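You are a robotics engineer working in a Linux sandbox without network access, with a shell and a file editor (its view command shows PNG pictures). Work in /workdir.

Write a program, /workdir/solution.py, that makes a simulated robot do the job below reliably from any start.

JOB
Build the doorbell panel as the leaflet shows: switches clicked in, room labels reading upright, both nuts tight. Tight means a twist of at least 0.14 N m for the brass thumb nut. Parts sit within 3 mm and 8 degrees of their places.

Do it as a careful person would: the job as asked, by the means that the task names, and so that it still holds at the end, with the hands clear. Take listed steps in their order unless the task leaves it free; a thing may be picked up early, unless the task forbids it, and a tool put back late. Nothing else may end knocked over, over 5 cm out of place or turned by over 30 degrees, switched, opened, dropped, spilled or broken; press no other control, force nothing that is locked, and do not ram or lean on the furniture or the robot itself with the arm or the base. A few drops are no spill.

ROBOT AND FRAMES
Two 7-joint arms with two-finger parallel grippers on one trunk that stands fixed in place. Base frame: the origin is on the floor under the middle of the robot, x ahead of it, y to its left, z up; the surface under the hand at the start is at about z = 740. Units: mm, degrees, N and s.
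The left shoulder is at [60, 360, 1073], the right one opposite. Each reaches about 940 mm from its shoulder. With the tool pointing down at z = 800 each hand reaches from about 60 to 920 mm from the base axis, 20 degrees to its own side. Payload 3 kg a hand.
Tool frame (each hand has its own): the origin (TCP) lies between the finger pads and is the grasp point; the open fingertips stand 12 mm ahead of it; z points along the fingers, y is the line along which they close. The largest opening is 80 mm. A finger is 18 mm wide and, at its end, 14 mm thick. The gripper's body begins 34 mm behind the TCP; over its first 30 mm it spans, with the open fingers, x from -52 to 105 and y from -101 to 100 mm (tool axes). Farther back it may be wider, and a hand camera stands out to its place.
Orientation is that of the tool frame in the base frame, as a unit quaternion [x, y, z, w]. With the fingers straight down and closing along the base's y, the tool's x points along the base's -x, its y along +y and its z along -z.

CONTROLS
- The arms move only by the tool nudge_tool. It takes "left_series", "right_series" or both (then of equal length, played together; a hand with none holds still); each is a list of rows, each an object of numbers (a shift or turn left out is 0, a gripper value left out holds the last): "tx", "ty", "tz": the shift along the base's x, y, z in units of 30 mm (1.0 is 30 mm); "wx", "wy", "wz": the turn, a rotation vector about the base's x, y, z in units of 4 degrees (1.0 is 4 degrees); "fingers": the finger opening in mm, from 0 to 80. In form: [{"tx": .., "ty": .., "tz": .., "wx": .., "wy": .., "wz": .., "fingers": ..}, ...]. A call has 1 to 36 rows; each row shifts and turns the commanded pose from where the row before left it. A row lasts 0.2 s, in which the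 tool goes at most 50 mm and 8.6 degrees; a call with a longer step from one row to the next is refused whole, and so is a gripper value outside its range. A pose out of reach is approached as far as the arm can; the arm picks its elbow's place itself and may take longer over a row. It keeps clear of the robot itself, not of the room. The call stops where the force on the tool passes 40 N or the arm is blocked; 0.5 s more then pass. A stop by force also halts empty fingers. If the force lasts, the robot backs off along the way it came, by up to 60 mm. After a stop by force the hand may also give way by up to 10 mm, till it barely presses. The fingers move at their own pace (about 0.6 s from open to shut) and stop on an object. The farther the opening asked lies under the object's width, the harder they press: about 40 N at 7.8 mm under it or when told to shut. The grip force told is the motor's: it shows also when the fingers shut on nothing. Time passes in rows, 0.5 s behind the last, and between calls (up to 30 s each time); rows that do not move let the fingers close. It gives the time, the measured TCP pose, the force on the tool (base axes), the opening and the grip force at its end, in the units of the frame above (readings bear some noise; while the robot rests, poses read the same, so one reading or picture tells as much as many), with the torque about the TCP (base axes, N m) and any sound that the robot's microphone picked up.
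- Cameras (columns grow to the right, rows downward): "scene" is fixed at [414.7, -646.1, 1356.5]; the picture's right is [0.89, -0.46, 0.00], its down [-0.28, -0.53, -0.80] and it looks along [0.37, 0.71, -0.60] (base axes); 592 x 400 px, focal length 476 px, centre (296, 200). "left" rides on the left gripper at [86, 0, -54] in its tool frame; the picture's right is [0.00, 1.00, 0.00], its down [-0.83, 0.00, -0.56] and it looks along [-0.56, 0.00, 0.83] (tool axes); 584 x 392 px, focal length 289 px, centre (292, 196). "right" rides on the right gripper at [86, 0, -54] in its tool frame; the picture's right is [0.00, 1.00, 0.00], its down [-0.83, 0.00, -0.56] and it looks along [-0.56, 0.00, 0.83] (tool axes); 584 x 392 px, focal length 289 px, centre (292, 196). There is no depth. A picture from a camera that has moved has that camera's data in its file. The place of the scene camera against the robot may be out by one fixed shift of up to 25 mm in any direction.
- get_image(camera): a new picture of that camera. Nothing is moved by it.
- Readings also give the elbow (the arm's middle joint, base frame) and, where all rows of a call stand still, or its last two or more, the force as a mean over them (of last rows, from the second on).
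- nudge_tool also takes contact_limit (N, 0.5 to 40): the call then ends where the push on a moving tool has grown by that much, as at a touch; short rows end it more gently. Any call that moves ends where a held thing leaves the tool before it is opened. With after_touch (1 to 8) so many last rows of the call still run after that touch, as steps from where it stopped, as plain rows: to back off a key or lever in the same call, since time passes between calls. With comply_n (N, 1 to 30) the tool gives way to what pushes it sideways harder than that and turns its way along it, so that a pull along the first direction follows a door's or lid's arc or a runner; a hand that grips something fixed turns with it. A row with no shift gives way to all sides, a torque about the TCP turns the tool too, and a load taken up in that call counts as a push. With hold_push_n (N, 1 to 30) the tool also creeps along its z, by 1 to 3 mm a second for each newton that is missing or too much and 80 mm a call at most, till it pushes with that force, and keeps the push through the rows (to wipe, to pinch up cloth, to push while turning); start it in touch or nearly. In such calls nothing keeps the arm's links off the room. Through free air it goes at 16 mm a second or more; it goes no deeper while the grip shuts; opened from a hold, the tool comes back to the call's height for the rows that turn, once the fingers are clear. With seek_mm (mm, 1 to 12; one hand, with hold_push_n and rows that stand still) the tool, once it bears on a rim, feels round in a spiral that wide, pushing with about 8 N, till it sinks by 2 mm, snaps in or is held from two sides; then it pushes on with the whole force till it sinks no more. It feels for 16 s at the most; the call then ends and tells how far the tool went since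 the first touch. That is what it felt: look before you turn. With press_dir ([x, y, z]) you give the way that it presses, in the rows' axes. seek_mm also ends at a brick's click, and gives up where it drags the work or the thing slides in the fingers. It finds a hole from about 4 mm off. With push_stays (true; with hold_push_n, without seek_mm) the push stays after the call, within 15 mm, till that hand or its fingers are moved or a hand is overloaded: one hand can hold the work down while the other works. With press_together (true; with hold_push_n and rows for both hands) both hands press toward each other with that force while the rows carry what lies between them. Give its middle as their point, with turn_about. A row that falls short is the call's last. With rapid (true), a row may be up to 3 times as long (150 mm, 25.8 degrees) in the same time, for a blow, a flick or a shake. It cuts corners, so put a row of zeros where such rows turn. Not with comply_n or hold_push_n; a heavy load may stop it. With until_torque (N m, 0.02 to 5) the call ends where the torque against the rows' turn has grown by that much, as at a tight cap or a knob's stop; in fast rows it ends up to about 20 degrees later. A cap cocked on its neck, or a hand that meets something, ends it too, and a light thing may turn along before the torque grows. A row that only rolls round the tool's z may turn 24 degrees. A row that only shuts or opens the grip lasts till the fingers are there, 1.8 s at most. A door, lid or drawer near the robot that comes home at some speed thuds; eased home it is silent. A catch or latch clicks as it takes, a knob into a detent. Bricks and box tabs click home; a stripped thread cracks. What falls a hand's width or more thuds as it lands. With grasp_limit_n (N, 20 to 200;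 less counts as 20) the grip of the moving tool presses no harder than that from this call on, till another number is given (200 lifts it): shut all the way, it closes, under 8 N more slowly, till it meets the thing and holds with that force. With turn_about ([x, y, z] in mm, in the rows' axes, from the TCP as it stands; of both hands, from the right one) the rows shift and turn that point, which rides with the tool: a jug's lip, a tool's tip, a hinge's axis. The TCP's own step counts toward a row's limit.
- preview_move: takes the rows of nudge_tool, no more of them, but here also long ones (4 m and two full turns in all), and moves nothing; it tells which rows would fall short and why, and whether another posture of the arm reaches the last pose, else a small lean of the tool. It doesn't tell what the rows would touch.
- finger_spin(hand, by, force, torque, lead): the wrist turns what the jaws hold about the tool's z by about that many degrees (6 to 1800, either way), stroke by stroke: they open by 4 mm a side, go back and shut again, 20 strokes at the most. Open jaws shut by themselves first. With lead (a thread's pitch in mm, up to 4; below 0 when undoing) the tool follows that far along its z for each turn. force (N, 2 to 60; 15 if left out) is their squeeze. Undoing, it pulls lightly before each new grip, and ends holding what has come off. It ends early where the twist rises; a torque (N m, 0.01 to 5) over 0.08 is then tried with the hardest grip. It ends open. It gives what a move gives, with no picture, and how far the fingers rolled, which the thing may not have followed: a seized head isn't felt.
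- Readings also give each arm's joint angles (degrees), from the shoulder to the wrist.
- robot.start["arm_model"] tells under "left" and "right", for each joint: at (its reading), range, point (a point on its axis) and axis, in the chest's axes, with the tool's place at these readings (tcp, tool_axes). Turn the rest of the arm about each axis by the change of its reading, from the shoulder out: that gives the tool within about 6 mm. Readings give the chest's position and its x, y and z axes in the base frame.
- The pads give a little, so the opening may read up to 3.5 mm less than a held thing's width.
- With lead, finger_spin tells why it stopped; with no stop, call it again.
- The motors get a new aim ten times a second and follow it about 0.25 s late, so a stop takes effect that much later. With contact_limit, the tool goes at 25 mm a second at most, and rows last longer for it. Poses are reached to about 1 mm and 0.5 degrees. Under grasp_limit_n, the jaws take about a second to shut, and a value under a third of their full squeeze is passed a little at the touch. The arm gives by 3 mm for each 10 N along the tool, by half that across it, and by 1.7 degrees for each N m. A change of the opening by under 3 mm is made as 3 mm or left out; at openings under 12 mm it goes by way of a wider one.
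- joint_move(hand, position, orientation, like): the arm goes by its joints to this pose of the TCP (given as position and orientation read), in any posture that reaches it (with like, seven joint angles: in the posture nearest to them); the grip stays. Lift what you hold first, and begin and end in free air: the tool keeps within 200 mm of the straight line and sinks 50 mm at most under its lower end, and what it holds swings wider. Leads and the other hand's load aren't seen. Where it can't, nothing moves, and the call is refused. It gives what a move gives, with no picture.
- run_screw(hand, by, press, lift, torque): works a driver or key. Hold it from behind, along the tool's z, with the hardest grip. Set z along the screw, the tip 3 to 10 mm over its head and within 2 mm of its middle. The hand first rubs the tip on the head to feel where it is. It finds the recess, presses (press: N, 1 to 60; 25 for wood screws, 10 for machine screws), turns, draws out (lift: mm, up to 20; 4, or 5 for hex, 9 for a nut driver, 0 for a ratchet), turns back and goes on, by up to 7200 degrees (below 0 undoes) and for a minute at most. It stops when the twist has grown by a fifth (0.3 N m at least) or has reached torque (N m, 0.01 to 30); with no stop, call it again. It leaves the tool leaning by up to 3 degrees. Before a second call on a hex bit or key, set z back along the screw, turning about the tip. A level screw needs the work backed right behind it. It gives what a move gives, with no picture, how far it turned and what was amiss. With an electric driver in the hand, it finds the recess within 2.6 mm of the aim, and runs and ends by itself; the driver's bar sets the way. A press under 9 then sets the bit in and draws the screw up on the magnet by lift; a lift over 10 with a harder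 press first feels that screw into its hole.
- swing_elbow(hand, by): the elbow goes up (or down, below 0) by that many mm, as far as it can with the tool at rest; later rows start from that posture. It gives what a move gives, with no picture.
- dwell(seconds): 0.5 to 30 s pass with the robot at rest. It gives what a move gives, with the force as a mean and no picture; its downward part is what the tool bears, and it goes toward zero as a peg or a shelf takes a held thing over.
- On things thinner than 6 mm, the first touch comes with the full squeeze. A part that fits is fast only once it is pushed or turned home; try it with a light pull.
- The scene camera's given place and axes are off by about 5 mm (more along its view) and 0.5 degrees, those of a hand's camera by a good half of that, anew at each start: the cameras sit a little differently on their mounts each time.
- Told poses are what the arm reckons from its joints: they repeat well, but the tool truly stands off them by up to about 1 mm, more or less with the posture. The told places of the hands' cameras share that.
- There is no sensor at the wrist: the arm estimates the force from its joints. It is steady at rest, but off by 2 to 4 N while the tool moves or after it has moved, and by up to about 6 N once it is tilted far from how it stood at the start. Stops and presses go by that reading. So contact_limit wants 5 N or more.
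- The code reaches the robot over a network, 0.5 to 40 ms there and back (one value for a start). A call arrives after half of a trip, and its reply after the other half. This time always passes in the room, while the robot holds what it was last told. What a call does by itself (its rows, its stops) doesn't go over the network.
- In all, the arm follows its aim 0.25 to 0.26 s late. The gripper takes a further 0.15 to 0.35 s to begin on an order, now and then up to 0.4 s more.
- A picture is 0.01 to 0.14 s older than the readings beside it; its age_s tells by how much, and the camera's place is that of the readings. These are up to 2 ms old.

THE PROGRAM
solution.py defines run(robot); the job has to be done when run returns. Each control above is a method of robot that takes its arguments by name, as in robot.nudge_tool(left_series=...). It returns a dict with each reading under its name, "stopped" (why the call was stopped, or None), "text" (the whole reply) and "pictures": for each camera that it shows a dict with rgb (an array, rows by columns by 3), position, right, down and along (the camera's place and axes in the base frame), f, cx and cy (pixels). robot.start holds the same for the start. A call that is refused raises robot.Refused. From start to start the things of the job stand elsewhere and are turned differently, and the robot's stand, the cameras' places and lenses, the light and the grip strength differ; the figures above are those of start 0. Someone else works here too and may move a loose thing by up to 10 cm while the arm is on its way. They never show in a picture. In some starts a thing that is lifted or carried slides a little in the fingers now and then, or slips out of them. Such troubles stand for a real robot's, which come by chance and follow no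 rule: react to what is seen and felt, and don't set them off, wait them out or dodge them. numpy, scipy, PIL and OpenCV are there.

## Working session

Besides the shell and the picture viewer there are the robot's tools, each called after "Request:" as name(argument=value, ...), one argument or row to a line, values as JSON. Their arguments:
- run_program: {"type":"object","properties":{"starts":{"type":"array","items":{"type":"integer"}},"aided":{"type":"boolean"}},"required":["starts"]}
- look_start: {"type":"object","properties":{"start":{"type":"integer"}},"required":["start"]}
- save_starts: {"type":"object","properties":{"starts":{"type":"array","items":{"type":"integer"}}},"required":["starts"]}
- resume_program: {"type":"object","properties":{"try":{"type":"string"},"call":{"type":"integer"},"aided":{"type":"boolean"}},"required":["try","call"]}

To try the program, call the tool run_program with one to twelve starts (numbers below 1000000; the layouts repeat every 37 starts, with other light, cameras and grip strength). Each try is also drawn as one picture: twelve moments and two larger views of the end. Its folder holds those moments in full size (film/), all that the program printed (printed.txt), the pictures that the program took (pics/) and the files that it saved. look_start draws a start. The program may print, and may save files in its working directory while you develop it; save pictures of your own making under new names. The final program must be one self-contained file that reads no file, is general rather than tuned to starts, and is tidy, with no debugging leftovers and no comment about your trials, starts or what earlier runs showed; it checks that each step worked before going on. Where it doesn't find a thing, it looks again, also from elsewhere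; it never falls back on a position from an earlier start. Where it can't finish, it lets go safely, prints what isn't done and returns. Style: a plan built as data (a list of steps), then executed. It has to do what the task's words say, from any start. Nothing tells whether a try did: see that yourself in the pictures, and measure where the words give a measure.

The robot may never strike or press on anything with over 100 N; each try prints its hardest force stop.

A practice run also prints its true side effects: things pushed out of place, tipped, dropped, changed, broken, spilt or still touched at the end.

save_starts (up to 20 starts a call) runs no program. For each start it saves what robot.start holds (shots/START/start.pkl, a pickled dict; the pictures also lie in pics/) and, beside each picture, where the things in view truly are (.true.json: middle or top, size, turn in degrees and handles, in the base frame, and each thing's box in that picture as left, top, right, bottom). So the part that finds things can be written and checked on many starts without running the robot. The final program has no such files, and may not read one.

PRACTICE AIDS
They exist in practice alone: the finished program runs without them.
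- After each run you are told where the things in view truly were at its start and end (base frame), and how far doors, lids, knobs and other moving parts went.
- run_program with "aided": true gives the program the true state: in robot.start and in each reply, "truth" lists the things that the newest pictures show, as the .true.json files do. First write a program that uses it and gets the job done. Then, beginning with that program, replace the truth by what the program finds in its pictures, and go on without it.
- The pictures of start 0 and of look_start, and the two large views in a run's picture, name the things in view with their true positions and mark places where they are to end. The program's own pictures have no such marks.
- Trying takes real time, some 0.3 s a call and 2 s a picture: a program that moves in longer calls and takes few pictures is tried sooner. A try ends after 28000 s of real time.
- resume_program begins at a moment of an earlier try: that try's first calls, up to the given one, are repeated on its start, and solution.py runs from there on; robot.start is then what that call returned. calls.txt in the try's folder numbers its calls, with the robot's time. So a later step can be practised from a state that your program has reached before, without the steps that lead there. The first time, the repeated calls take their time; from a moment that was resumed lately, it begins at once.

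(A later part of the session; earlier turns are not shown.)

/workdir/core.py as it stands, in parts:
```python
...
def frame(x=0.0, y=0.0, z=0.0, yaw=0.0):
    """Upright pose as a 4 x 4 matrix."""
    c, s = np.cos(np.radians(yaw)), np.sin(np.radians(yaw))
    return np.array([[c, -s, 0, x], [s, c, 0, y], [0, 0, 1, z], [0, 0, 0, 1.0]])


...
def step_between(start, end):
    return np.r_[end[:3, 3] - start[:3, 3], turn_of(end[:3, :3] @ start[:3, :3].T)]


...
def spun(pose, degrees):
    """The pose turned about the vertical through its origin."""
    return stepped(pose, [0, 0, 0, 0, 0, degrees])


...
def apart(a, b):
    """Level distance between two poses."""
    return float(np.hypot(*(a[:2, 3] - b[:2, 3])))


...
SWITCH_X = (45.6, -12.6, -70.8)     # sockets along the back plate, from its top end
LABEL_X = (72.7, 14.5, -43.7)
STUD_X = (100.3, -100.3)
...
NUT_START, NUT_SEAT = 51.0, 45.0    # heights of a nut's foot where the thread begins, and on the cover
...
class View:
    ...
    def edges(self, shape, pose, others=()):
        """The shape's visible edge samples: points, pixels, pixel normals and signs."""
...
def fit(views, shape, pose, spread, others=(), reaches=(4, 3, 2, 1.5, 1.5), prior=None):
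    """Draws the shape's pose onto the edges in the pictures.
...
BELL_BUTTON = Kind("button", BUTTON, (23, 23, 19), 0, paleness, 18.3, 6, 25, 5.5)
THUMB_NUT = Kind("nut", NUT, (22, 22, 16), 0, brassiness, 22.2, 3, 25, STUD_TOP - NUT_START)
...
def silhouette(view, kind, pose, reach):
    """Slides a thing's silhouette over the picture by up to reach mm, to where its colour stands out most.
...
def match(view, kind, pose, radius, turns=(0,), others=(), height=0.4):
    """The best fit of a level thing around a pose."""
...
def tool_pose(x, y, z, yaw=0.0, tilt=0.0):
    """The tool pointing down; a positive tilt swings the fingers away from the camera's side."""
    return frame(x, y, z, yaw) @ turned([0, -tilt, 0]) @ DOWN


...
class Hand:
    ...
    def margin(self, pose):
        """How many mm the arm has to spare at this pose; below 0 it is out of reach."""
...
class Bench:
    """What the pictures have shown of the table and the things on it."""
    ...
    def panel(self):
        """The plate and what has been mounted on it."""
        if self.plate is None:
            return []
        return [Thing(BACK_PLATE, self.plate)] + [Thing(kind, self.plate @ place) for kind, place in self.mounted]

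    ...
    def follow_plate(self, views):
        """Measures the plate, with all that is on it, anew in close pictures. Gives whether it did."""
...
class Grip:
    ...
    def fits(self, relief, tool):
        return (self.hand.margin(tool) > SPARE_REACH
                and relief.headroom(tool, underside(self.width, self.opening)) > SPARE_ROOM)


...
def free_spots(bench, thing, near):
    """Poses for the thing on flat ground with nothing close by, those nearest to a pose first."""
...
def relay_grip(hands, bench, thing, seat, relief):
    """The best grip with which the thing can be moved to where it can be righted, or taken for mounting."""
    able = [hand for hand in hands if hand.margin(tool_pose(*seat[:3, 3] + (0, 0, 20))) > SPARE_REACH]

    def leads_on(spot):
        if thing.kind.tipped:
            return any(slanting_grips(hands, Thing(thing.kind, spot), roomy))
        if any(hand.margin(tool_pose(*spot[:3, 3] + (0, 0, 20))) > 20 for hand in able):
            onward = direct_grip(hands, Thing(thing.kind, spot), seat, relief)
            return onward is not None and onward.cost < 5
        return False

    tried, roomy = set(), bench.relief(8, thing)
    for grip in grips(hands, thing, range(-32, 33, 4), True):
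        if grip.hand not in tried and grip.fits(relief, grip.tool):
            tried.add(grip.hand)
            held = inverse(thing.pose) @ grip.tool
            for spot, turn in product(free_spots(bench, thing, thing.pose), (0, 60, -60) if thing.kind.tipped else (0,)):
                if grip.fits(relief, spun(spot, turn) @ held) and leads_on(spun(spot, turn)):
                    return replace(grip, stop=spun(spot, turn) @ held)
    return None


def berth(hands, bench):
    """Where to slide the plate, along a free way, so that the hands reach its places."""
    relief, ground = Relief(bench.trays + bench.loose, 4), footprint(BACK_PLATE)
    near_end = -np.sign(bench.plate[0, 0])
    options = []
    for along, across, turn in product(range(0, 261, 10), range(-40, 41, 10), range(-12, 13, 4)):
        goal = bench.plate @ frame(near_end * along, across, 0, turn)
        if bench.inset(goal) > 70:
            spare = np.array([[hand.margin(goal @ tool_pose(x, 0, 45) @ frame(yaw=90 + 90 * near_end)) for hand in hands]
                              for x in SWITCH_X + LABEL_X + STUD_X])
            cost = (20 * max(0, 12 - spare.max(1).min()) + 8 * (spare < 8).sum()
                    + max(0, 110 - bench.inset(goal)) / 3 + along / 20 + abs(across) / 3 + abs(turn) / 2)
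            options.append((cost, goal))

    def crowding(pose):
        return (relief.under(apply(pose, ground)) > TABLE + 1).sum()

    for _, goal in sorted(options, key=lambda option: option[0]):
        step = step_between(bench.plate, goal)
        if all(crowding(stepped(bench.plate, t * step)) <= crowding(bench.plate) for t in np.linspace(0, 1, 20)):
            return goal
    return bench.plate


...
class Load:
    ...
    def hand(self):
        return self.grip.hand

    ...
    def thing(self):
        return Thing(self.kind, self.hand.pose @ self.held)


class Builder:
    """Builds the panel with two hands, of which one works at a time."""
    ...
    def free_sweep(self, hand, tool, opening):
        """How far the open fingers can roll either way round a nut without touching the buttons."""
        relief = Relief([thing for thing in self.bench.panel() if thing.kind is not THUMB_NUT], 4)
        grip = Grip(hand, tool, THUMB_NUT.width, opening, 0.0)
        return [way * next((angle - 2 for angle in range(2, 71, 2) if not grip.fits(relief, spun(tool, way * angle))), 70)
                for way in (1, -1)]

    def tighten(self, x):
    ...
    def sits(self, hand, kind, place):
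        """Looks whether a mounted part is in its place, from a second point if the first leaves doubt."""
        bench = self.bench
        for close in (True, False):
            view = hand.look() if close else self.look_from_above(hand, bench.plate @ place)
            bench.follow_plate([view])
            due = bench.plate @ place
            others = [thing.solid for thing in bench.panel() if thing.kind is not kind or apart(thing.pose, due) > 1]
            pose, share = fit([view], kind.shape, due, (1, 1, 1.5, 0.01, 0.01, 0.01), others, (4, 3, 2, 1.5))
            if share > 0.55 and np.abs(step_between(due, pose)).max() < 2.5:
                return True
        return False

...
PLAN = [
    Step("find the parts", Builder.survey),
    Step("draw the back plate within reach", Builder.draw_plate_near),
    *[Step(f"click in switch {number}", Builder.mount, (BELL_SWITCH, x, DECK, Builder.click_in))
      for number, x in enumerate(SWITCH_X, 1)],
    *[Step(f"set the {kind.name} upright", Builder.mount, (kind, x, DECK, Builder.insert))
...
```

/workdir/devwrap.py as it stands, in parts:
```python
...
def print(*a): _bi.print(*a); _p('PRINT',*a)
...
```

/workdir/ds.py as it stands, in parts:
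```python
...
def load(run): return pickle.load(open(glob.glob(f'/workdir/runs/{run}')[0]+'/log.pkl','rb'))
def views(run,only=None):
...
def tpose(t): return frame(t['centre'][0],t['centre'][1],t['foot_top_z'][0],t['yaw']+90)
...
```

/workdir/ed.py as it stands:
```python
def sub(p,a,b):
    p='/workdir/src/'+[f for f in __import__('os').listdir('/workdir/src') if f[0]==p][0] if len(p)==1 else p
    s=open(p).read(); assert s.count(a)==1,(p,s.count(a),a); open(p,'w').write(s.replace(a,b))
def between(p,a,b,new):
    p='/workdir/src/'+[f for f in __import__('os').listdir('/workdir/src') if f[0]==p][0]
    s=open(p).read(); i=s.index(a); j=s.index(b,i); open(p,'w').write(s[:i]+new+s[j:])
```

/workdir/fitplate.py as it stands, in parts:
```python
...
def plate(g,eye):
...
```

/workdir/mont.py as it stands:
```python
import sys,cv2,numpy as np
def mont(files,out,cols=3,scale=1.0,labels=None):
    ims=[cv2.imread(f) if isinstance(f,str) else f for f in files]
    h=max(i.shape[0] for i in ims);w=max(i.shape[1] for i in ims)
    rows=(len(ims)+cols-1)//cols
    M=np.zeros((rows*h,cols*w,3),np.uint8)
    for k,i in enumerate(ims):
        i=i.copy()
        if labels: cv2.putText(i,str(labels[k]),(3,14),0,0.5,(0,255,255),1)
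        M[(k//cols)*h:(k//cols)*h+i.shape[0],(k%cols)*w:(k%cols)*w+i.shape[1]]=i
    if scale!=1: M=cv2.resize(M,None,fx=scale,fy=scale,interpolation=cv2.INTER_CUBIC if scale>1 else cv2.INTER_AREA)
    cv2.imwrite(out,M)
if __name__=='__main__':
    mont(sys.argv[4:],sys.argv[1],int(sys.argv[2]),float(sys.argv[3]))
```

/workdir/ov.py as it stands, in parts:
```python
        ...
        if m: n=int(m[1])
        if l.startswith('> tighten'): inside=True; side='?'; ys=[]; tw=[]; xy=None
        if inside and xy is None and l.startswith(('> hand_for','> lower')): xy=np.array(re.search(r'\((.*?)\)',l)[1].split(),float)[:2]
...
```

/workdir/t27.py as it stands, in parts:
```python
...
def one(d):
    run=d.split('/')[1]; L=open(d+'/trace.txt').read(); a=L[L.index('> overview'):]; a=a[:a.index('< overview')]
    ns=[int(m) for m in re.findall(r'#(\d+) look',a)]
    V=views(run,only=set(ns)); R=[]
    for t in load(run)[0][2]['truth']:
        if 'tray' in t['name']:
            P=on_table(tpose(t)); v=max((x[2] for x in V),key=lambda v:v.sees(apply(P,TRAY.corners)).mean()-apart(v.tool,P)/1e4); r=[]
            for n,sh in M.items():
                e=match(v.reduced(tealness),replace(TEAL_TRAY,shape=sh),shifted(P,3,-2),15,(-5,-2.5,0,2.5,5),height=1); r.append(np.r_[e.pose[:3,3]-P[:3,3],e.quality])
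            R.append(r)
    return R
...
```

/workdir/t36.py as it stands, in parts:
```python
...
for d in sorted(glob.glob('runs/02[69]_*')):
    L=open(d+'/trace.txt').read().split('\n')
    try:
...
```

```bash
cd /workdir && cat > t43.py <<'E'
from ds import *
import re,sys,collections
steps=[s.arguments[:3] for s in PLAN if s.action is Builder.mount]
res=collections.defaultdict(list)
for d in sorted(glob.glob('runs/029_*')+glob.glob('runs/026_*'))[int(sys.argv[1])::2]:
    L=open(d+'/trace.txt').read().split('\n'); n=0; cur=None; S=[]; tight=False; done=0
    for l in L:
        m=re.match(r'   #(\d+) look',l)
        if m: n=int(m[1])
        if l.startswith('> mount'):
            x=l.split(); cur=[i for i,s in enumerate(steps) if s[0].name==' '.join(x[2:-3]) and abs(s[1]-float(x[-3]))<.1][0]; tight=False
        if l.startswith('> tighten'): tight=True
        if l.startswith('     sits'): S.append((n,cur,tight))
    V={n:(v,tr) for n,s,v,tr in views(d[5:],[s[0] for s in S])}
    for n,cur,tight in S:
        v,tr=V[n]; B=Bench(); pl=[t for t in tr if 'plate' in t['name']]
        if not pl: continue
        B.plate=tpose(pl[0]); B.mounted=[(k,frame(x,0,h)) for k,x,h in steps[:cur+1]]
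        if cur==11: B.mounted[10]=(THUMB_NUT,frame(steps[10][1],0,NUT_SEAT))
        if tight: B.mounted[cur]=(THUMB_NUT,frame(steps[cur][1],0,NUT_SEAT))
        B.follow_plate([v])
        def ev(kind,place):
            due=B.plate@place
            others=[t.solid for t in B.panel() if t.kind is not kind or apart(t.pose,due)>1]
            if len(v.edges(kind.shape,due,others)[0])<20: return None
            pose,share=fit([v],kind.shape,due,(1,1,1.5,.01,.01,.01),others,(4,3,2,1.5))
            return round(share,2),round(np.abs(step_between(due,pose)).max(),1),d[5:],n
        k,p=B.mounted[cur]; res[k.name[-5:],'pos',tight].append(ev(k,p))
        if k is THUMB_NUT: res['nut','wrong height',tight].append(ev(k,frame(p[0,3],0,NUT_START if tight else NUT_SEAT)))
        for k,x,h in steps[cur+1:cur+3]:
            if k is BELL_BUTTON and cur<2 or k is THUMB_NUT and cur<9: continue
            res[k.name[-5:],'neg',False].append(ev(k,frame(x,0,h)))
pickle.dump(dict(res),open(f'r{sys.argv[1]}.pkl','wb'))
E
(python3 t43.py 0 & python3 t43.py 1; wait); python3 - <<'E'
import pickle
a,b=[pickle.load(open(f'/workdir/r{i}.pkl','rb')) for i in (0,1)]
for k in sorted(a):
    r=[x for x in a[k]+b.get(k,[]) if x]
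    ok=[x for x in r if x[0]>0.55 and x[1]<2.5]
    print(k,len(r),'accepted',len(ok),[tuple(map(str,x)) for x in (sorted(r)[:3]+sorted(r,key=lambda x:-x[1])[:1] if k[1]=='pos' else sorted([x for x in r if x[1]<2.5])[::-1][:3])])
E
```

```text
('cover', 'neg', False) 46 accepted 0 [('0.47', '1.8', '026_start15', '186'), ('0.45', '0.6', '029_start380', '159'), ('0.43', '0.7', '029_start386', '188')]
('cover', 'pos', False) 22 accepted 22 [('0.75', '0.4', '026_start27', '212'), ('0.8', '0.9', '029_start395', '201'), ('0.83', '0.9', '026_start26', '215'), ('0.83', '0.9', '026_start26', '215')]
('label', 'neg', False) 95 accepted 17 [('0.7', '2.0', '029_start382', '57'), ('0.69', '2.1', '029_start382', '76'), ('0.65', '0.7', '029_start393', '56')]
('label', 'pos', False) 69 accepted 69 [('0.78', '0.4', '026_start26', '110'), ('0.78', '0.7', '029_start393', '108'), ('0.82', '0.6', '026_start27', '95'), ('0.9', '1.3', '029_start393', '92')]
('nut', 'neg', False) 22 accepted 1 [('0.56', '1.5', '029_start391', '205'), ('0.48', '0.9', '029_start393', '191'), ('0.41', '1.1', '026_start15', '207')]
('nut', 'pos', False) 45 accepted 45 [('0.61', '1.6', '029_start388', '285'), ('0.67', '0.8', '029_start393', '263'), ('0.68', '0.9', '026_start26', '264'), ('0.61', '1.6', '029_start388', '285')]
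('nut', 'pos', True) 44 accepted 44 [('0.68', '0.5', '026_start27', '352'), ('0.69', '0.8', '029_start389', '306'), ('0.71', '0.6', '026_start26', '302'), ('0.71', '1.0', '029_start393', '305')]
('nut', 'wrong height', False) 45 accepted 15 [('0.68', '1.3', '029_start382', '287'), ('0.66', '0.8', '026_start20', '215'), ('0.65', '0.8', '026_start20', '268')]
('nut', 'wrong height', True) 44 accepted 14 [('0.69', '1.4', '029_start382', '271'), ('0.68', '1.0', '029_start388', '363'), ('0.66', '1.7', '026_start20', '310')]
('utton', 'neg', False) 122 accepted 11 [('0.62', '0.9', '026_start15', '138'), ('0.62', '0.8', '029_start382', '147'), ('0.61', '1.3', '029_start391', '163')]
('utton', 'pos', False) 69 accepted 69 [('0.74', '1.5', '029_start388', '176'), ('0.75', '1.4', '026_start27', '184'), ('0.76', '1.7', '029_start389', '172'), ('0.85', '2.0', '029_start389', '142')]
('witch', 'neg', False) 56 accepted 0 [('0.52', '0.1', '029_start382', '39'), ('0.48', '0.5', '029_start382', '39'), ('0.48', '0.4', '026_start5', '36')]
('witch', 'pos', False) 71 accepted 71 [('0.83', '0.5', '026_start26', '37'), ('0.85', '0.1', '029_start389', '75'), ('0.85', '0.4', '029_start388', '56'), ('1.0', '0.6', '026_start2', '37')]
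```

```bash
cd /workdir && sed -i 's/return round(share,2),round(np.abs(step_between(due,pose)).max(),1),d\[5:\],n/return round(share,2),round(np.abs(step_between(due,pose)).max(),1),round(silhouette(v,kind,pose,0).quality,2),d[5:],n/' t43.py && (python3 t43.py 0 & python3 t43.py 1; wait); python3 - <<'E'
import pickle,numpy as np
a,b=[pickle.load(open(f'/workdir/r{i}.pkl','rb')) for i in (0,1)]
for k in sorted(a):
    r=[x for x in a[k]+b.get(k,[]) if x]
    ok=[x for x in r if x[0]>0.55 and x[1]<2.5]
    print(k,len(r),'accepted',len(ok),np.sort([x[2] for x in ok])[:6] if k[1]=='pos' else np.sort([x[2] for x in ok])[::-1][:8])
E
```

```text
('cover', 'neg', False) 46 accepted 0 []
('cover', 'pos', False) 22 accepted 22 [0.52 0.54 0.54 0.57 0.6  0.62]
('label', 'neg', False) 95 accepted 17 [ 0.  0. -0.  0.  0.  0.  0. -0.]
('label', 'pos', False) 69 accepted 69 [0.54 0.61 0.61 0.61 0.64 0.67]
('nut', 'neg', False) 22 accepted 1 [-0.01]
('nut', 'pos', False) 45 accepted 45 [0.58 0.62 0.63 0.63 0.64 0.66]
('nut', 'pos', True) 44 accepted 44 [0.63 0.63 0.64 0.64 0.64 0.65]
('nut', 'wrong height', False) 45 accepted 15 [0.5  0.49 0.47 0.42 0.42 0.42 0.41 0.41]
('nut', 'wrong height', True) 44 accepted 14 [0.73 0.71 0.7  0.69 0.69 0.67 0.65 0.64]
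('utton', 'neg', False) 122 accepted 11 [ 0.02  0.02 -0.01 -0.04 -0.05 -0.05 -0.07 -0.08]
('utton', 'pos', False) 69 accepted 69 [0.47 0.5  0.58 0.61 0.64 0.65]
('witch', 'neg', False) 56 accepted 0 []
('witch', 'pos', False) 71 accepted 71 [-0.1  -0.08 -0.06 -0.06 -0.05 -0.05]
```

```bash
cd /workdir && cat > /tmp/e.py <<'E'
from ed import *
sub('g','''            if share > 0.55 and np.abs(step_between(due, pose)).max() < 2.5:
''','''            colour = max(0.0, silhouette(view, kind, pose, 0).quality)
            if share + colour / 2 > 0.73 and np.abs(step_between(due, pose)).max() < 3.0:
''')
E
PYTHONPATH=/workdir python3 /tmp/e.py; python3 build.py devwrap.py; awk 'length>120{print FILENAME": "FNR": "length}' src/*; python3 - <<'E'
import ast,re
s=open('/workdir/core.py').read(); t=ast.parse(s)
names=set()
for n in ast.walk(t):
    if isinstance(n,(ast.FunctionDef,ast.ClassDef)): names.add(n.name)
    if isinstance(n,ast.alias): names.add(n.asname or n.name)
for n in t.body:
    if isinstance(n,ast.Assign):
        for x in ast.walk(n.targets[0]):
            if isinstance(x,ast.Name): names.add(x.id)
print([n for n in names if len(re.findall(r'\b'+re.escape(n)+r'\b',s))<2])
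E
head -30 solution.py; cat build.py
```

```text
src/f_grips.py: 146: 121
src/f_grips.py: 160: 121
src/g_skills.py: 471: 122
['run']
from copy import copy
from dataclasses import dataclass, replace
from functools import lru_cache
from itertools import islice, product

import cv2
import numpy as np
from scipy.spatial.transform import Rotation

TABLE = 740.0       # height of the table top
TRAY_FLOOR = 4.0    # a tray's floor above the table


# ---------------------------------------------------------------- poses

def frame(x=0.0, y=0.0, z=0.0, yaw=0.0):
    """Upright pose as a 4 x 4 matrix."""
    c, s = np.cos(np.radians(yaw)), np.sin(np.radians(yaw))
    return np.array([[c, -s, 0, x], [s, c, 0, y], [0, 0, 1, z], [0, 0, 0, 1.0]])


def turned(degrees):
    """Pure rotation by a rotation vector."""
    pose = np.eye(4)
    pose[:3, :3] = Rotation.from_rotvec(degrees, degrees=True).as_matrix()
    return pose


def turn_of(matrix):
    return Rotation.from_matrix(matrix[:3, :3]).as_rotvec(degrees=True)
import sys,glob
parts=sorted(glob.glob('/workdir/src/*.py'))
txt=''.join(open(p).read() for p in parts)
open('/workdir/core.py','w').write(txt)
for extra in sys.argv[1:]: txt+='\n\n'+open(extra).read()
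open('/workdir/solution.py','w').write(txt)
```

```bash
cd /workdir && cat > /tmp/e.py <<'E'
from ed import *
sub('f','''            for spot, turn in product(free_spots(bench, thing, thing.pose), (0, 60, -60) if thing.kind.tipped else (0,)):
''','''            turns = (0, 60, -60) if thing.kind.tipped else (0,)
            for spot, turn in product(free_spots(bench, thing, thing.pose), turns):
''')
sub('f','''            spare = np.array([[hand.margin(goal @ tool_pose(x, 0, 45) @ frame(yaw=90 + 90 * near_end)) for hand in hands]
                              for x in SWITCH_X + LABEL_X + STUD_X])
''','''            tools = [goal @ tool_pose(x, 0, 45) @ frame(yaw=90 + 90 * near_end) for x in SWITCH_X + LABEL_X + STUD_X]
            spare = np.array([[hand.margin(tool) for hand in hands] for tool in tools])
''')
sub('g','''        return [way * next((angle - 2 for angle in range(2, 71, 2) if not grip.fits(relief, spun(tool, way * angle))), 70)
                for way in (1, -1)]
''','''        return [way * next((angle for angle in range(0, 70, 2)
                            if not grip.fits(relief, spun(tool, way * (angle + 2)))), 70) for way in (1, -1)]
''')
sub('a','''from copy import copy
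''','''"""Builds the doorbell panel as the leaflet shows.

The hand cameras find each thing by fitting a model of its edges. The back plate is slid within reach, the switches,
labels, buttons, cover and nuts are mounted one by one, and the panel is slid back. PLAN, at the end, lists the steps.
"""
from copy import copy
''')
E
PYTHONPATH=/workdir python3 /tmp/e.py; python3 build.py devwrap.py; awk 'length>120{print FILENAME": "FNR": "length}' src/*
```

```text
(no output)
```

Request:
run_program(
  starts=[398,400,402,404,1001,2002,3003,4004,50005,600006,777,889],
  aided=true,
)

```text
start 398: the program ran to its end; ended at 717 s after 346 calls; force stops 0; side effects: none; picture: runs/054_start398/film.png
truly, at the start (base frame, mm): bell back plate middle [782.0, 53.0, 768.0], turned 82.0 degrees; bell button middle [818.0, 413.0, 749.0], turned -118.0 degrees; red room label middle [726.0, -127.0, 756.0], turned -89.0 degrees; bell button middle [745.0, 270.0, 753.0], turned 90.0 degrees; yellow room label middle [656.0, -129.0, 756.0], turned -89.0 degrees; bell button middle [745.0, 212.0, 753.0], turned 90.0 degrees; blue room label middle [796.0, -126.0, 756.0], turned -89.0 degrees; bell cover middle [728.0, -213.0, 756.0], turned -89.0 degrees; bell switch middle [686.0, 350.0, 754.0], turned -100.0 degrees; bell switch middle [670.0, 270.0, 754.0], turned -90.0 degrees; bell switch middle [670.0, 212.0, 754.0], turned -90.0 degrees; brass thumb nut middle [820.0, 310.0, 752.0], turned 90.0 degrees; brass thumb nut middle [820.0, 230.0, 752.0], turned 90.0 degrees; teal cover tray middle [727.0, -177.0, 746.0], turned -89.0 degrees; teal switch tray middle [745.0, 270.0, 746.0], turned -90.0 degrees
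truly, at the end (base frame, mm): bell back plate middle [781.0, 52.0, 768.0], turned 82.0 degrees; bell button middle [851.0, 42.0, 785.0], turned -126.0 degrees; red room label middle [710.0, 61.0, 773.0], turned 82.0 degrees; bell button middle [794.0, 50.0, 785.0], turned 82.0 degrees; yellow room label middle [767.0, 53.0, 773.0], turned 82.0 degrees; bell button middle [736.0, 57.0, 785.0], turned 37.0 degrees; blue room label middle [825.0, 46.0, 773.0], turned 82.0 degrees; bell cover middle [781.0, 52.0, 773.0], turned 83.0 degrees; brass thumb nut middle [880.0, 38.0, 793.0], turned 67.0 degrees; brass thumb nut middle [682.0, 65.0, 793.0], turned 74.0 degrees; teal switch tray middle [745.0, 270.0, 746.0], turned -90.0 degrees; teal cover tray middle [727.0, -177.0, 746.0], turned -89.0 degrees
The doorbell panel is built.

start 400: the program ran to its end; ended at 636 s after 324 calls; force stops 0; side effects: none; picture: runs/054_start400/film.png
truly, at the start (base frame, mm): bell back plate middle [789.0, -52.0, 768.0], turned -94.0 degrees; bell button middle [818.0, 322.0, 749.0], turned -133.0 degrees; red room label middle [728.0, -248.0, 756.0], turned -79.0 degrees; bell button middle [745.0, 170.0, 753.0], turned 90.0 degrees; yellow room label middle [660.0, -261.0, 756.0], turned -79.0 degrees; bell button middle [745.0, 112.0, 753.0], turned 90.0 degrees; blue room label middle [797.0, -234.0, 756.0], turned -79.0 degrees; bell cover middle [745.0, -332.0, 756.0], turned -79.0 degrees; bell switch middle [655.0, 306.0, 750.0], turned -116.0 degrees; bell switch middle [670.0, 170.0, 754.0], turned -90.0 degrees; bell switch middle [670.0, 112.0, 754.0], turned -90.0 degrees; brass thumb nut middle [820.0, 210.0, 752.0], turned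 90.0 degrees; brass thumb nut middle [820.0, 130.0, 752.0], turned 90.0 degrees; teal cover tray middle [738.0, -297.0, 746.0], turned -79.0 degrees; teal switch tray middle [745.0, 170.0, 746.0], turned -90.0 degrees
truly, at the end (base frame, mm): bell back plate middle [790.0, -51.0, 768.0], turned -94.0 degrees; bell button middle [719.0, -46.0, 785.0], turned -137.0 degrees; red room label middle [862.0, -57.0, 773.0], turned -94.0 degrees; bell button middle [777.0, -50.0, 785.0], turned 85.0 degrees; yellow room label middle [804.0, -52.0, 773.0], turned -94.0 degrees; bell button middle [835.0, -55.0, 785.0], turned 41.0 degrees; blue room label middle [746.0, -48.0, 773.0], turned -94.0 degrees; bell cover middle [790.0, -51.0, 773.0], turned -94.0 degrees; brass thumb nut middle [690.0, -44.0, 793.0], turned 65.0 degrees; brass thumb nut middle [889.0, -59.0, 793.0], turned 69.0 degrees; teal cover tray middle [738.0, -297.0, 746.0], turned -79.0 degrees; teal switch tray middle [745.0, 170.0, 746.0], turned -90.0 degrees
The doorbell panel is built.

start 402: the program ran to its end; ended at 621 s after 325 calls; force stops 0; side effects: none; picture: runs/054_start402/film.png
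truly, at the start (base frame, mm): bell back plate middle [807.0, -21.0, 768.0], turned -93.0 degrees; bell button middle [731.0, 247.0, 753.0], turned -166.0 degrees; red room label middle [705.0, -197.0, 756.0], turned -76.0 degrees; bell button middle [745.0, 170.0, 753.0], turned 90.0 degrees; yellow room label middle [637.0, -214.0, 756.0], turned -76.0 degrees; bell button middle [745.0, 112.0, 753.0], turned 90.0 degrees; blue room label middle [773.0, -180.0, 756.0], turned -76.0 degrees; bell cover middle [725.0, -281.0, 756.0], turned -76.0 degrees; bell switch middle [836.0, 313.0, 750.0], turned -176.0 degrees; bell switch middle [670.0, 170.0, 754.0], turned -90.0 degrees; bell switch middle [670.0, 112.0, 754.0], turned -90.0 degrees; brass thumb nut middle [820.0, 210.0, 752.0], turned 90.0 degrees; brass thumb nut middle [820.0, 130.0, 752.0], turned 90.0 degrees; teal cover tray middle [717.0, -246.0, 746.0], turned -76.0 degrees; teal switch tray middle [745.0, 170.0, 746.0], turned -90.0 degrees
truly, at the end (base frame, mm): bell back plate middle [809.0, -20.0, 768.0], turned -92.0 degrees; bell button middle [739.0, -17.0, 785.0], turned -168.0 degrees; red room label middle [882.0, -22.0, 773.0], turned -92.0 degrees; bell button middle [797.0, -19.0, 785.0], turned 88.0 degrees; yellow room label middle [824.0, -20.0, 773.0], turned -92.0 degrees; bell button middle [854.0, -21.0, 785.0], turned 96.0 degrees; blue room label middle [766.0, -18.0, 773.0], turned -92.0 degrees; bell cover middle [810.0, -20.0, 773.0], turned -93.0 degrees; brass thumb nut middle [709.0, -16.0, 793.0], turned 70.0 degrees; brass thumb nut middle [909.0, -24.0, 793.0], turned 72.0 degrees; teal cover tray middle [717.0, -246.0, 746.0], turned -76.0 degrees; teal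 switch tray middle [745.0, 170.0, 746.0], turned -90.0 degrees
The doorbell panel is built.

start 404: the program ran to its end; ended at 723 s after 384 calls; force stops 0; side effects: none; picture: runs/054_start404/film.png
truly, at the start (base frame, mm): bell back plate middle [807.0, 86.0, 768.0], turned -94.0 degrees; bell button middle [756.0, 389.0, 749.0], turned 112.0 degrees; red room label middle [714.0, -147.0, 756.0], turned -73.0 degrees; bell button middle [745.0, 270.0, 753.0], turned 90.0 degrees; yellow room label middle [647.0, -168.0, 756.0], turned -73.0 degrees; bell button middle [745.0, 212.0, 753.0], turned 90.0 degrees; blue room label middle [781.0, -126.0, 756.0], turned -73.0 degrees; bell cover middle [740.0, -229.0, 756.0], turned -73.0 degrees; bell switch middle [831.0, 422.0, 750.0], turned 117.0 degrees; bell switch middle [670.0, 270.0, 754.0], turned -90.0 degrees; bell switch middle [670.0, 212.0, 754.0], turned -90.0 degrees; brass thumb nut middle [820.0, 310.0, 752.0], turned 90.0 degrees; brass thumb nut middle [820.0, 230.0, 752.0], turned 90.0 degrees; teal cover tray middle [729.0, -195.0, 746.0], turned -73.0 degrees; teal switch tray middle [745.0, 270.0, 746.0], turned -90.0 degrees
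truly, at the end (base frame, mm): bell back plate middle [800.0, 84.0, 768.0], turned -94.0 degrees; bell button middle [729.0, 90.0, 785.0], turned 31.0 degrees; red room label middle [872.0, 79.0, 773.0], turned -95.0 degrees; bell button middle [787.0, 85.0, 785.0], turned 83.0 degrees; yellow room label middle [814.0, 83.0, 773.0], turned -94.0 degrees; bell button middle [845.0, 81.0, 785.0], turned 80.0 degrees; blue room label middle [757.0, 87.0, 773.0], turned -95.0 degrees; bell cover middle [799.0, 84.0, 773.0], turned -95.0 degrees; brass thumb nut middle [700.0, 92.0, 793.0], turned 58.0 degrees; brass thumb nut middle [900.0, 76.0, 793.0], turned 75.0 degrees; teal switch tray middle [745.0, 270.0, 746.0], turned -90.0 degrees; teal cover tray middle [729.0, -195.0, 746.0], turned -73.0 degrees
set nut 2 on its stud: the nut slipped out of the fingers
The doorbell panel is built.

start 1001: the program ran to its end; ended at 697 s after 340 calls; force stops 0; side effects: none; picture: runs/054_start1001/film.png
truly, at the start (base frame, mm): bell back plate middle [705.0, -48.0, 768.0], turned 99.0 degrees; bell button middle [812.0, 286.0, 749.0], turned 52.0 degrees; red room label middle [745.0, -223.0, 756.0], turned -98.0 degrees; bell button middle [745.0, 170.0, 753.0], turned 90.0 degrees; yellow room label middle [676.0, -212.0, 756.0], turned -98.0 degrees; bell button middle [745.0, 112.0, 753.0], turned 90.0 degrees; blue room label middle [815.0, -233.0, 756.0], turned -98.0 degrees; bell cover middle [733.0, -308.0, 756.0], turned -98.0 degrees; bell switch middle [743.0, 333.0, 750.0], turned -5.0 degrees; bell switch middle [670.0, 170.0, 754.0], turned -90.0 degrees; bell switch middle [670.0, 112.0, 754.0], turned -90.0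 degrees; brass thumb nut middle [820.0, 210.0, 752.0], turned 90.0 degrees; brass thumb nut middle [820.0, 130.0, 752.0], turned 90.0 degrees; teal cover tray middle [738.0, -272.0, 746.0], turned -98.0 degrees; teal switch tray middle [745.0, 170.0, 746.0], turned -90.0 degrees
truly, at the end (base frame, mm): bell back plate middle [707.0, -48.0, 768.0], turned 99.0 degrees; bell button middle [776.0, -37.0, 785.0], turned -14.0 degrees; red room label middle [635.0, -60.0, 773.0], turned 99.0 degrees; bell button middle [719.0, -46.0, 785.0], turned 99.0 degrees; yellow room label middle [692.0, -51.0, 773.0], turned 99.0 degrees; bell button middle [662.0, -56.0, 785.0], turned 54.0 degrees; blue room label middle [750.0, -41.0, 773.0], turned 99.0 degrees; bell cover middle [707.0, -48.0, 773.0], turned 100.0 degrees; brass thumb nut middle [805.0, -32.0, 793.0], turned 87.0 degrees; brass thumb nut middle [608.0, -64.0, 793.0], turned 86.0 degrees; teal cover tray middle [738.0, -272.0, 746.0], turned -98.0 degrees; teal switch tray middle [745.0, 170.0, 746.0], turned -90.0 degrees
The doorbell panel is built.

start 2002: the program ran to its end; ended at 696 s after 350 calls; force stops 0; side effects: none; picture: runs/054_start2002/film.png
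truly, at the start (base frame, mm): bell back plate middle [750.0, -93.0, 768.0], turned 92.0 degrees; bell button middle [814.0, 199.0, 753.0], turned -38.0 degrees; red room label middle [741.0, -293.0, 756.0], turned -106.0 degrees; bell button middle [789.0, 119.0, 753.0], turned 81.0 degrees; yellow room label middle [674.0, -273.0, 756.0], turned -106.0 degrees; bell button middle [780.0, 62.0, 753.0], turned 81.0 degrees; blue room label middle [808.0, -312.0, 756.0], turned -106.0 degrees; bell cover middle [717.0, -375.0, 756.0], turned -106.0 degrees; bell switch middle [655.0, 274.0, 750.0], turned -16.0 degrees; bell switch middle [715.0, 132.0, 754.0], turned -99.0 degrees; bell switch middle [706.0, 74.0, 754.0], turned -99.0 degrees; brass thumb nut middle [870.0, 147.0, 752.0], turned 81.0 degrees; brass thumb nut middle [857.0, 68.0, 752.0], turned 81.0 degrees; teal switch tray middle [789.0, 119.0, 746.0], turned -99.0 degrees; teal cover tray middle [727.0, -341.0, 746.0], turned -106.0 degrees
truly, at the end (base frame, mm): bell back plate middle [748.0, -92.0, 768.0], turned 92.0 degrees; bell button middle [818.0, -89.0, 785.0], turned -35.0 degrees; red room label middle [675.0, -94.0, 773.0], turned 92.0 degrees; bell button middle [761.0, -91.0, 785.0], turned 83.0 degrees; yellow room label middle [733.0, -93.0, 773.0], turned 92.0 degrees; bell button middle [703.0, -94.0, 785.0], turned 52.0 degrees; blue room label middle [791.0, -90.0, 773.0], turned 92.0 degrees; bell cover middle [748.0, -92.0, 773.0], turned 92.0 degrees; brass thumb nut middle [848.0, -88.0, 793.0], turned 69.0 degrees; brass thumb nut middle [648.0, -96.0, 793.0], turned 68.0 degrees; teal cover tray middle [727.0, -341.0, 746.0], turned -106.0 degrees
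The doorbell panel is built.

start 3003: the program ran to its end; ended at 638 s after 325 calls; force stops 0; side effects: none; picture: runs/054_start3003/film.png
truly, at the start (base frame, mm): bell back plate middle [804.0, -40.0, 768.0], turned -86.0 degrees; bell button middle [778.0, 251.0, 753.0], turned -115.0 degrees; red room label middle [722.0, -209.0, 756.0], turned -76.0 degrees; bell button middle [745.0, 170.0, 753.0], turned 90.0 degrees; yellow room label middle [654.0, -226.0, 756.0], turned -76.0 degrees; bell button middle [745.0, 112.0, 753.0], turned 90.0 degrees; blue room label middle [790.0, -191.0, 756.0], turned -76.0 degrees; bell cover middle [743.0, -292.0, 756.0], turned -76.0 degrees; bell switch middle [746.0, 348.0, 750.0], turned 176.0 degrees; bell switch middle [670.0, 170.0, 754.0], turned -90.0 degrees; bell switch middle [670.0, 112.0, 754.0], turned -90.0 degrees; brass thumb nut middle [820.0, 210.0, 752.0], turned 90.0 degrees; brass thumb nut middle [820.0, 130.0, 752.0], turned 90.0 degrees; teal switch tray middle [745.0, 170.0, 746.0], turned -90.0 degrees; teal cover tray middle [734.0, -257.0, 746.0], turned -76.0 degrees
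truly, at the end (base frame, mm): bell back plate middle [804.0, -38.0, 768.0], turned -86.0 degrees; bell button middle [734.0, -44.0, 785.0], turned -22.0 degrees; red room label middle [876.0, -33.0, 773.0], turned -86.0 degrees; bell button middle [792.0, -39.0, 785.0], turned 95.0 degrees; yellow room label middle [819.0, -37.0, 773.0], turned -86.0 degrees; bell button middle [850.0, -35.0, 785.0], turned 95.0 degrees; blue room label middle [761.0, -42.0, 773.0], turned -86.0 degrees; bell cover middle [805.0, -39.0, 773.0], turned -86.0 degrees; brass thumb nut middle [704.0, -46.0, 793.0], turned 81.0 degrees; brass thumb nut middle [904.0, -31.0, 793.0], turned 82.0 degrees; teal cover tray middle [734.0, -257.0, 746.0], turned -76.0 degrees; teal switch tray middle [745.0, 170.0, 746.0], turned -90.0 degrees
The doorbell panel is built.

start 4004: the program ran to its end; ended at 639 s after 329 calls; force stops 0; side effects: none; picture: runs/054_start4004/film.png
truly, at the start (base frame, mm): bell back plate middle [758.0, -79.0, 768.0], turned -92.0 degrees; bell button middle [733.0, 236.0, 749.0], turned 31.0 degrees; red room label middle [749.0, -243.0, 756.0], turned -77.0 degrees; bell button middle [731.0, 106.0, 753.0], turned 90.0 degrees; yellow room label middle [681.0, -259.0, 756.0], turned -77.0 degrees; bell button middle [731.0, 48.0, 753.0], turned 90.0 degrees; blue room label middle [818.0, -227.0, 756.0], turned -77.0 degrees; bell cover middle [769.0, -327.0, 756.0], turned -77.0 degrees; bell switch middle [759.0, 283.0, 750.0], turned -19.0 degrees; bell switch middle [656.0, 106.0, 754.0], turned -90.0 degrees; bell switch middle [656.0, 48.0, 754.0], turned -90.0 degrees; brass thumb nut middle [806.0, 146.0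, 752.0], turned 90.0 degrees; brass thumb nut middle [806.0, 66.0, 752.0], turned 90.0 degrees; teal switch tray middle [731.0, 106.0, 746.0], turned -90.0 degrees; teal cover tray middle [761.0, -292.0, 746.0], turned -77.0 degrees
truly, at the end (base frame, mm): bell back plate middle [759.0, -81.0, 768.0], turned -94.0 degrees; bell button middle [689.0, -77.0, 785.0], turned -34.0 degrees; red room label middle [832.0, -85.0, 773.0], turned -93.0 degrees; bell button middle [747.0, -80.0, 785.0], turned 87.0 degrees; yellow room label middle [774.0, -82.0, 773.0], turned -94.0 degrees; bell button middle [805.0, -84.0, 785.0], turned 42.0 degrees; blue room label middle [716.0, -78.0, 773.0], turned -94.0 degrees; bell cover middle [760.0, -81.0, 773.0], turned -93.0 degrees; brass thumb nut middle [659.0, -75.0, 793.0], turned 67.0 degrees; brass thumb nut middle [859.0, -87.0, 793.0], turned 71.0 degrees; teal cover tray middle [761.0, -292.0, 746.0], turned -77.0 degrees
The doorbell panel is built.

start 50005: the program ran to its end; ended at 666 s after 342 calls; force stops 0; side effects: none; picture: runs/054_start50005/film.png
truly, at the start (base frame, mm): bell back plate middle [776.0, -53.0, 768.0], turned -82.0 degrees; bell button middle [637.0, 332.0, 749.0], turned 21.0 degrees; red room label middle [749.0, -247.0, 756.0], turned -97.0 degrees; bell button middle [745.0, 170.0, 753.0], turned 90.0 degrees; yellow room label middle [680.0, -239.0, 756.0], turned -97.0 degrees; bell button middle [745.0, 112.0, 753.0], turned 90.0 degrees; blue room label middle [819.0, -256.0, 756.0], turned -97.0 degrees; bell cover middle [739.0, -333.0, 756.0], turned -97.0 degrees; bell switch middle [801.0, 305.0, 750.0], turned 8.0 degrees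; bell switch middle [670.0, 170.0, 754.0], turned -90.0 degrees; bell switch middle [670.0, 112.0, 754.0], turned -90.0 degrees; brass thumb nut middle [820.0, 210.0, 752.0], turned 90.0 degrees; brass thumb nut middle [820.0, 130.0, 752.0], turned 90.0 degrees; teal cover tray middle [743.0, -297.0, 746.0], turned -97.0 degrees; teal switch tray middle [745.0, 170.0, 746.0], turned -90.0 degrees
truly, at the end (base frame, mm): bell back plate middle [778.0, -52.0, 768.0], turned -82.0 degrees; bell button middle [708.0, -62.0, 785.0], turned 31.0 degrees; red room label middle [850.0, -42.0, 773.0], turned -82.0 degrees; bell button middle [765.0, -54.0, 785.0], turned 98.0 degrees; yellow room label middle [792.0, -50.0, 773.0], turned -82.0 degrees; bell button middle [823.0, -46.0, 785.0], turned 99.0 degrees; blue room label middle [735.0, -59.0, 773.0], turned -82.0 degrees; bell cover middle [778.0, -52.0, 773.0], turned -82.0 degrees; brass thumb nut middle [679.0, -67.0, 793.0], turned 77.0 degrees; brass thumb nut middle [877.0, -38.0, 793.0], turned 77.0 degrees; teal cover tray middle [743.0, -297.0, 746.0], turned -97.0 degrees; teal switch tray middle [745.0, 170.0, 746.0], turned -90.0 degrees
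set nut 1 on its stud: the nut slipped out of the fingers
The doorbell panel is built.

start 600006: the program ran to its end; ended at 622 s after 320 calls; force stops 0; side effects: none; picture: runs/054_start600006/film.png
truly, at the start (base frame, mm): bell back plate middle [794.0, -40.0, 768.0], turned -96.0 degrees; bell button middle [766.0, 298.0, 749.0], turned 58.0 degrees; red room label middle [720.0, -190.0, 756.0], turned -91.0 degrees; bell button middle [745.0, 170.0, 753.0], turned 90.0 degrees; yellow room label middle [650.0, -189.0, 756.0], turned -91.0 degrees; bell button middle [745.0, 112.0, 753.0], turned 90.0 degrees; blue room label middle [790.0, -191.0, 756.0], turned -91.0 degrees; bell cover middle [718.0, -276.0, 756.0], turned -91.0 degrees; bell switch middle [732.0, 246.0, 754.0], turned -102.0 degrees; bell switch middle [670.0, 170.0, 754.0], turned -90.0 degrees; bell switch middle [670.0, 112.0, 754.0], turned -90.0 degrees; brass thumb nut middle [820.0, 210.0, 752.0], turned 90.0 degrees; brass thumb nut middle [820.0, 130.0, 752.0], turned 90.0 degrees; teal cover tray middle [719.0, -240.0, 746.0], turned -91.0 degrees; teal switch tray middle [745.0, 170.0, 746.0], turned -90.0 degrees
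truly, at the end (base frame, mm): bell back plate middle [792.0, -39.0, 768.0], turned -96.0 degrees; bell button middle [722.0, -32.0, 785.0], turned -22.0 degrees; red room label middle [865.0, -46.0, 773.0], turned -96.0 degrees; bell button middle [780.0, -38.0, 785.0], turned 84.0 degrees; yellow room label middle [807.0, -40.0, 773.0], turned -96.0 degrees; bell button middle [838.0, -43.0, 785.0], turned 40.0 degrees; blue room label middle [749.0, -35.0, 773.0], turned -96.0 degrees; bell cover middle [793.0, -38.0, 773.0], turned -96.0 degrees; brass thumb nut middle [693.0, -29.0, 793.0], turned 68.0 degrees; brass thumb nut middle [892.0, -49.0, 793.0], turned 70.0 degrees; teal cover tray middle [719.0, -240.0, 746.0], turned -91.0 degrees; teal switch tray middle [745.0, 170.0, 746.0], turned -90.0 degrees
The doorbell panel is built.

start 777: the program ran to its end; ended at 683 s after 359 calls; force stops 0; side effects: none; picture: runs/054_start777/film.png
truly, at the start (base frame, mm): bell back plate middle [721.0, -76.0, 768.0], turned -92.0 degrees; bell button middle [649.0, 283.0, 749.0], turned -17.0 degrees; red room label middle [731.0, -216.0, 756.0], turned -83.0 degrees; bell button middle [764.0, 124.0, 753.0], turned 92.0 degrees; yellow room label middle [661.0, -224.0, 756.0], turned -83.0 degrees; bell button middle [766.0, 66.0, 753.0], turned 92.0 degrees; blue room label middle [800.0, -208.0, 756.0], turned -83.0 degrees; bell cover middle [741.0, -301.0, 756.0], turned -83.0 degrees; bell switch middle [805.0, 299.0, 750.0], turned 94.0 degrees; bell switch middle [689.0, 121.0, 754.0], turned -88.0 degrees; bell switch middle [691.0, 63.0, 754.0], turned -88.0 degrees; brass thumb nut middle [838.0, 167.0, 752.0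], turned 92.0 degrees; brass thumb nut middle [841.0, 87.0, 752.0], turned 92.0 degrees; teal switch tray middle [764.0, 124.0, 746.0], turned -88.0 degrees; teal cover tray middle [736.0, -265.0, 746.0], turned -83.0 degrees
truly, at the end (base frame, mm): bell back plate middle [722.0, -75.0, 768.0], turned -92.0 degrees; bell button middle [651.0, -73.0, 785.0], turned -18.0 degrees; red room label middle [794.0, -77.0, 773.0], turned -92.0 degrees; bell button middle [710.0, -75.0, 785.0], turned 91.0 degrees; yellow room label middle [737.0, -76.0, 773.0], turned -92.0 degrees; bell button middle [767.0, -77.0, 785.0], turned 46.0 degrees; blue room label middle [679.0, -74.0, 773.0], turned -92.0 degrees; bell cover middle [722.0, -76.0, 773.0], turned -92.0 degrees; brass thumb nut middle [622.0, -72.0, 793.0], turned 75.0 degrees; brass thumb nut middle [822.0, -78.0, 793.0], turned 76.0 degrees; teal cover tray middle [736.0, -265.0, 746.0], turned -83.0 degrees
The doorbell panel is built.

start 889: the program ran to its end; ended at 639 s after 328 calls; force stops 0; side effects: none; picture: runs/054_start889/film.png
truly, at the start (base frame, mm): bell back plate middle [759.0, -28.0, 768.0], turned -90.0 degrees; bell button middle [773.0, 357.0, 749.0], turned 142.0 degrees; red room label middle [722.0, -198.0, 756.0], turned -82.0 degrees; bell button middle [745.0, 170.0, 753.0], turned 90.0 degrees; yellow room label middle [652.0, -208.0, 756.0], turned -82.0 degrees; bell button middle [745.0, 112.0, 753.0], turned 90.0 degrees; blue room label middle [791.0, -188.0, 756.0], turned -82.0 degrees; bell cover middle [734.0, -284.0, 756.0], turned -82.0 degrees; bell switch middle [731.0, 247.0, 754.0], turned -109.0 degrees; bell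 switch middle [670.0, 170.0, 754.0], turned -90.0 degrees; bell switch middle [670.0, 112.0, 754.0], turned -90.0 degrees; brass thumb nut middle [820.0, 210.0, 752.0], turned 90.0 degrees; brass thumb nut middle [820.0, 130.0, 752.0], turned 90.0 degrees; teal switch tray middle [745.0, 170.0, 746.0], turned -90.0 degrees; teal cover tray middle [729.0, -248.0, 746.0], turned -82.0 degrees
truly, at the end (base frame, mm): bell back plate middle [761.0, -28.0, 768.0], turned -91.0 degrees; bell button middle [690.0, -27.0, 785.0], turned 141.0 degrees; red room label middle [833.0, -29.0, 773.0], turned -91.0 degrees; bell button middle [748.0, -27.0, 785.0], turned 101.0 degrees; yellow room label middle [775.0, -28.0, 773.0], turned -91.0 degrees; bell button middle [806.0, -28.0, 785.0], turned 44.0 degrees; blue room label middle [717.0, -27.0, 773.0], turned -91.0 degrees; bell cover middle [761.0, -28.0, 773.0], turned -91.0 degrees; brass thumb nut middle [661.0, -26.0, 793.0], turned 73.0 degrees; brass thumb nut middle [861.0, -29.0, 793.0], turned 74.0 degrees; teal cover tray middle [729.0, -248.0, 746.0], turned -82.0 degrees; teal switch tray middle [745.0, 170.0, 746.0], turned -90.0 degrees
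The doorbell panel is built.
```

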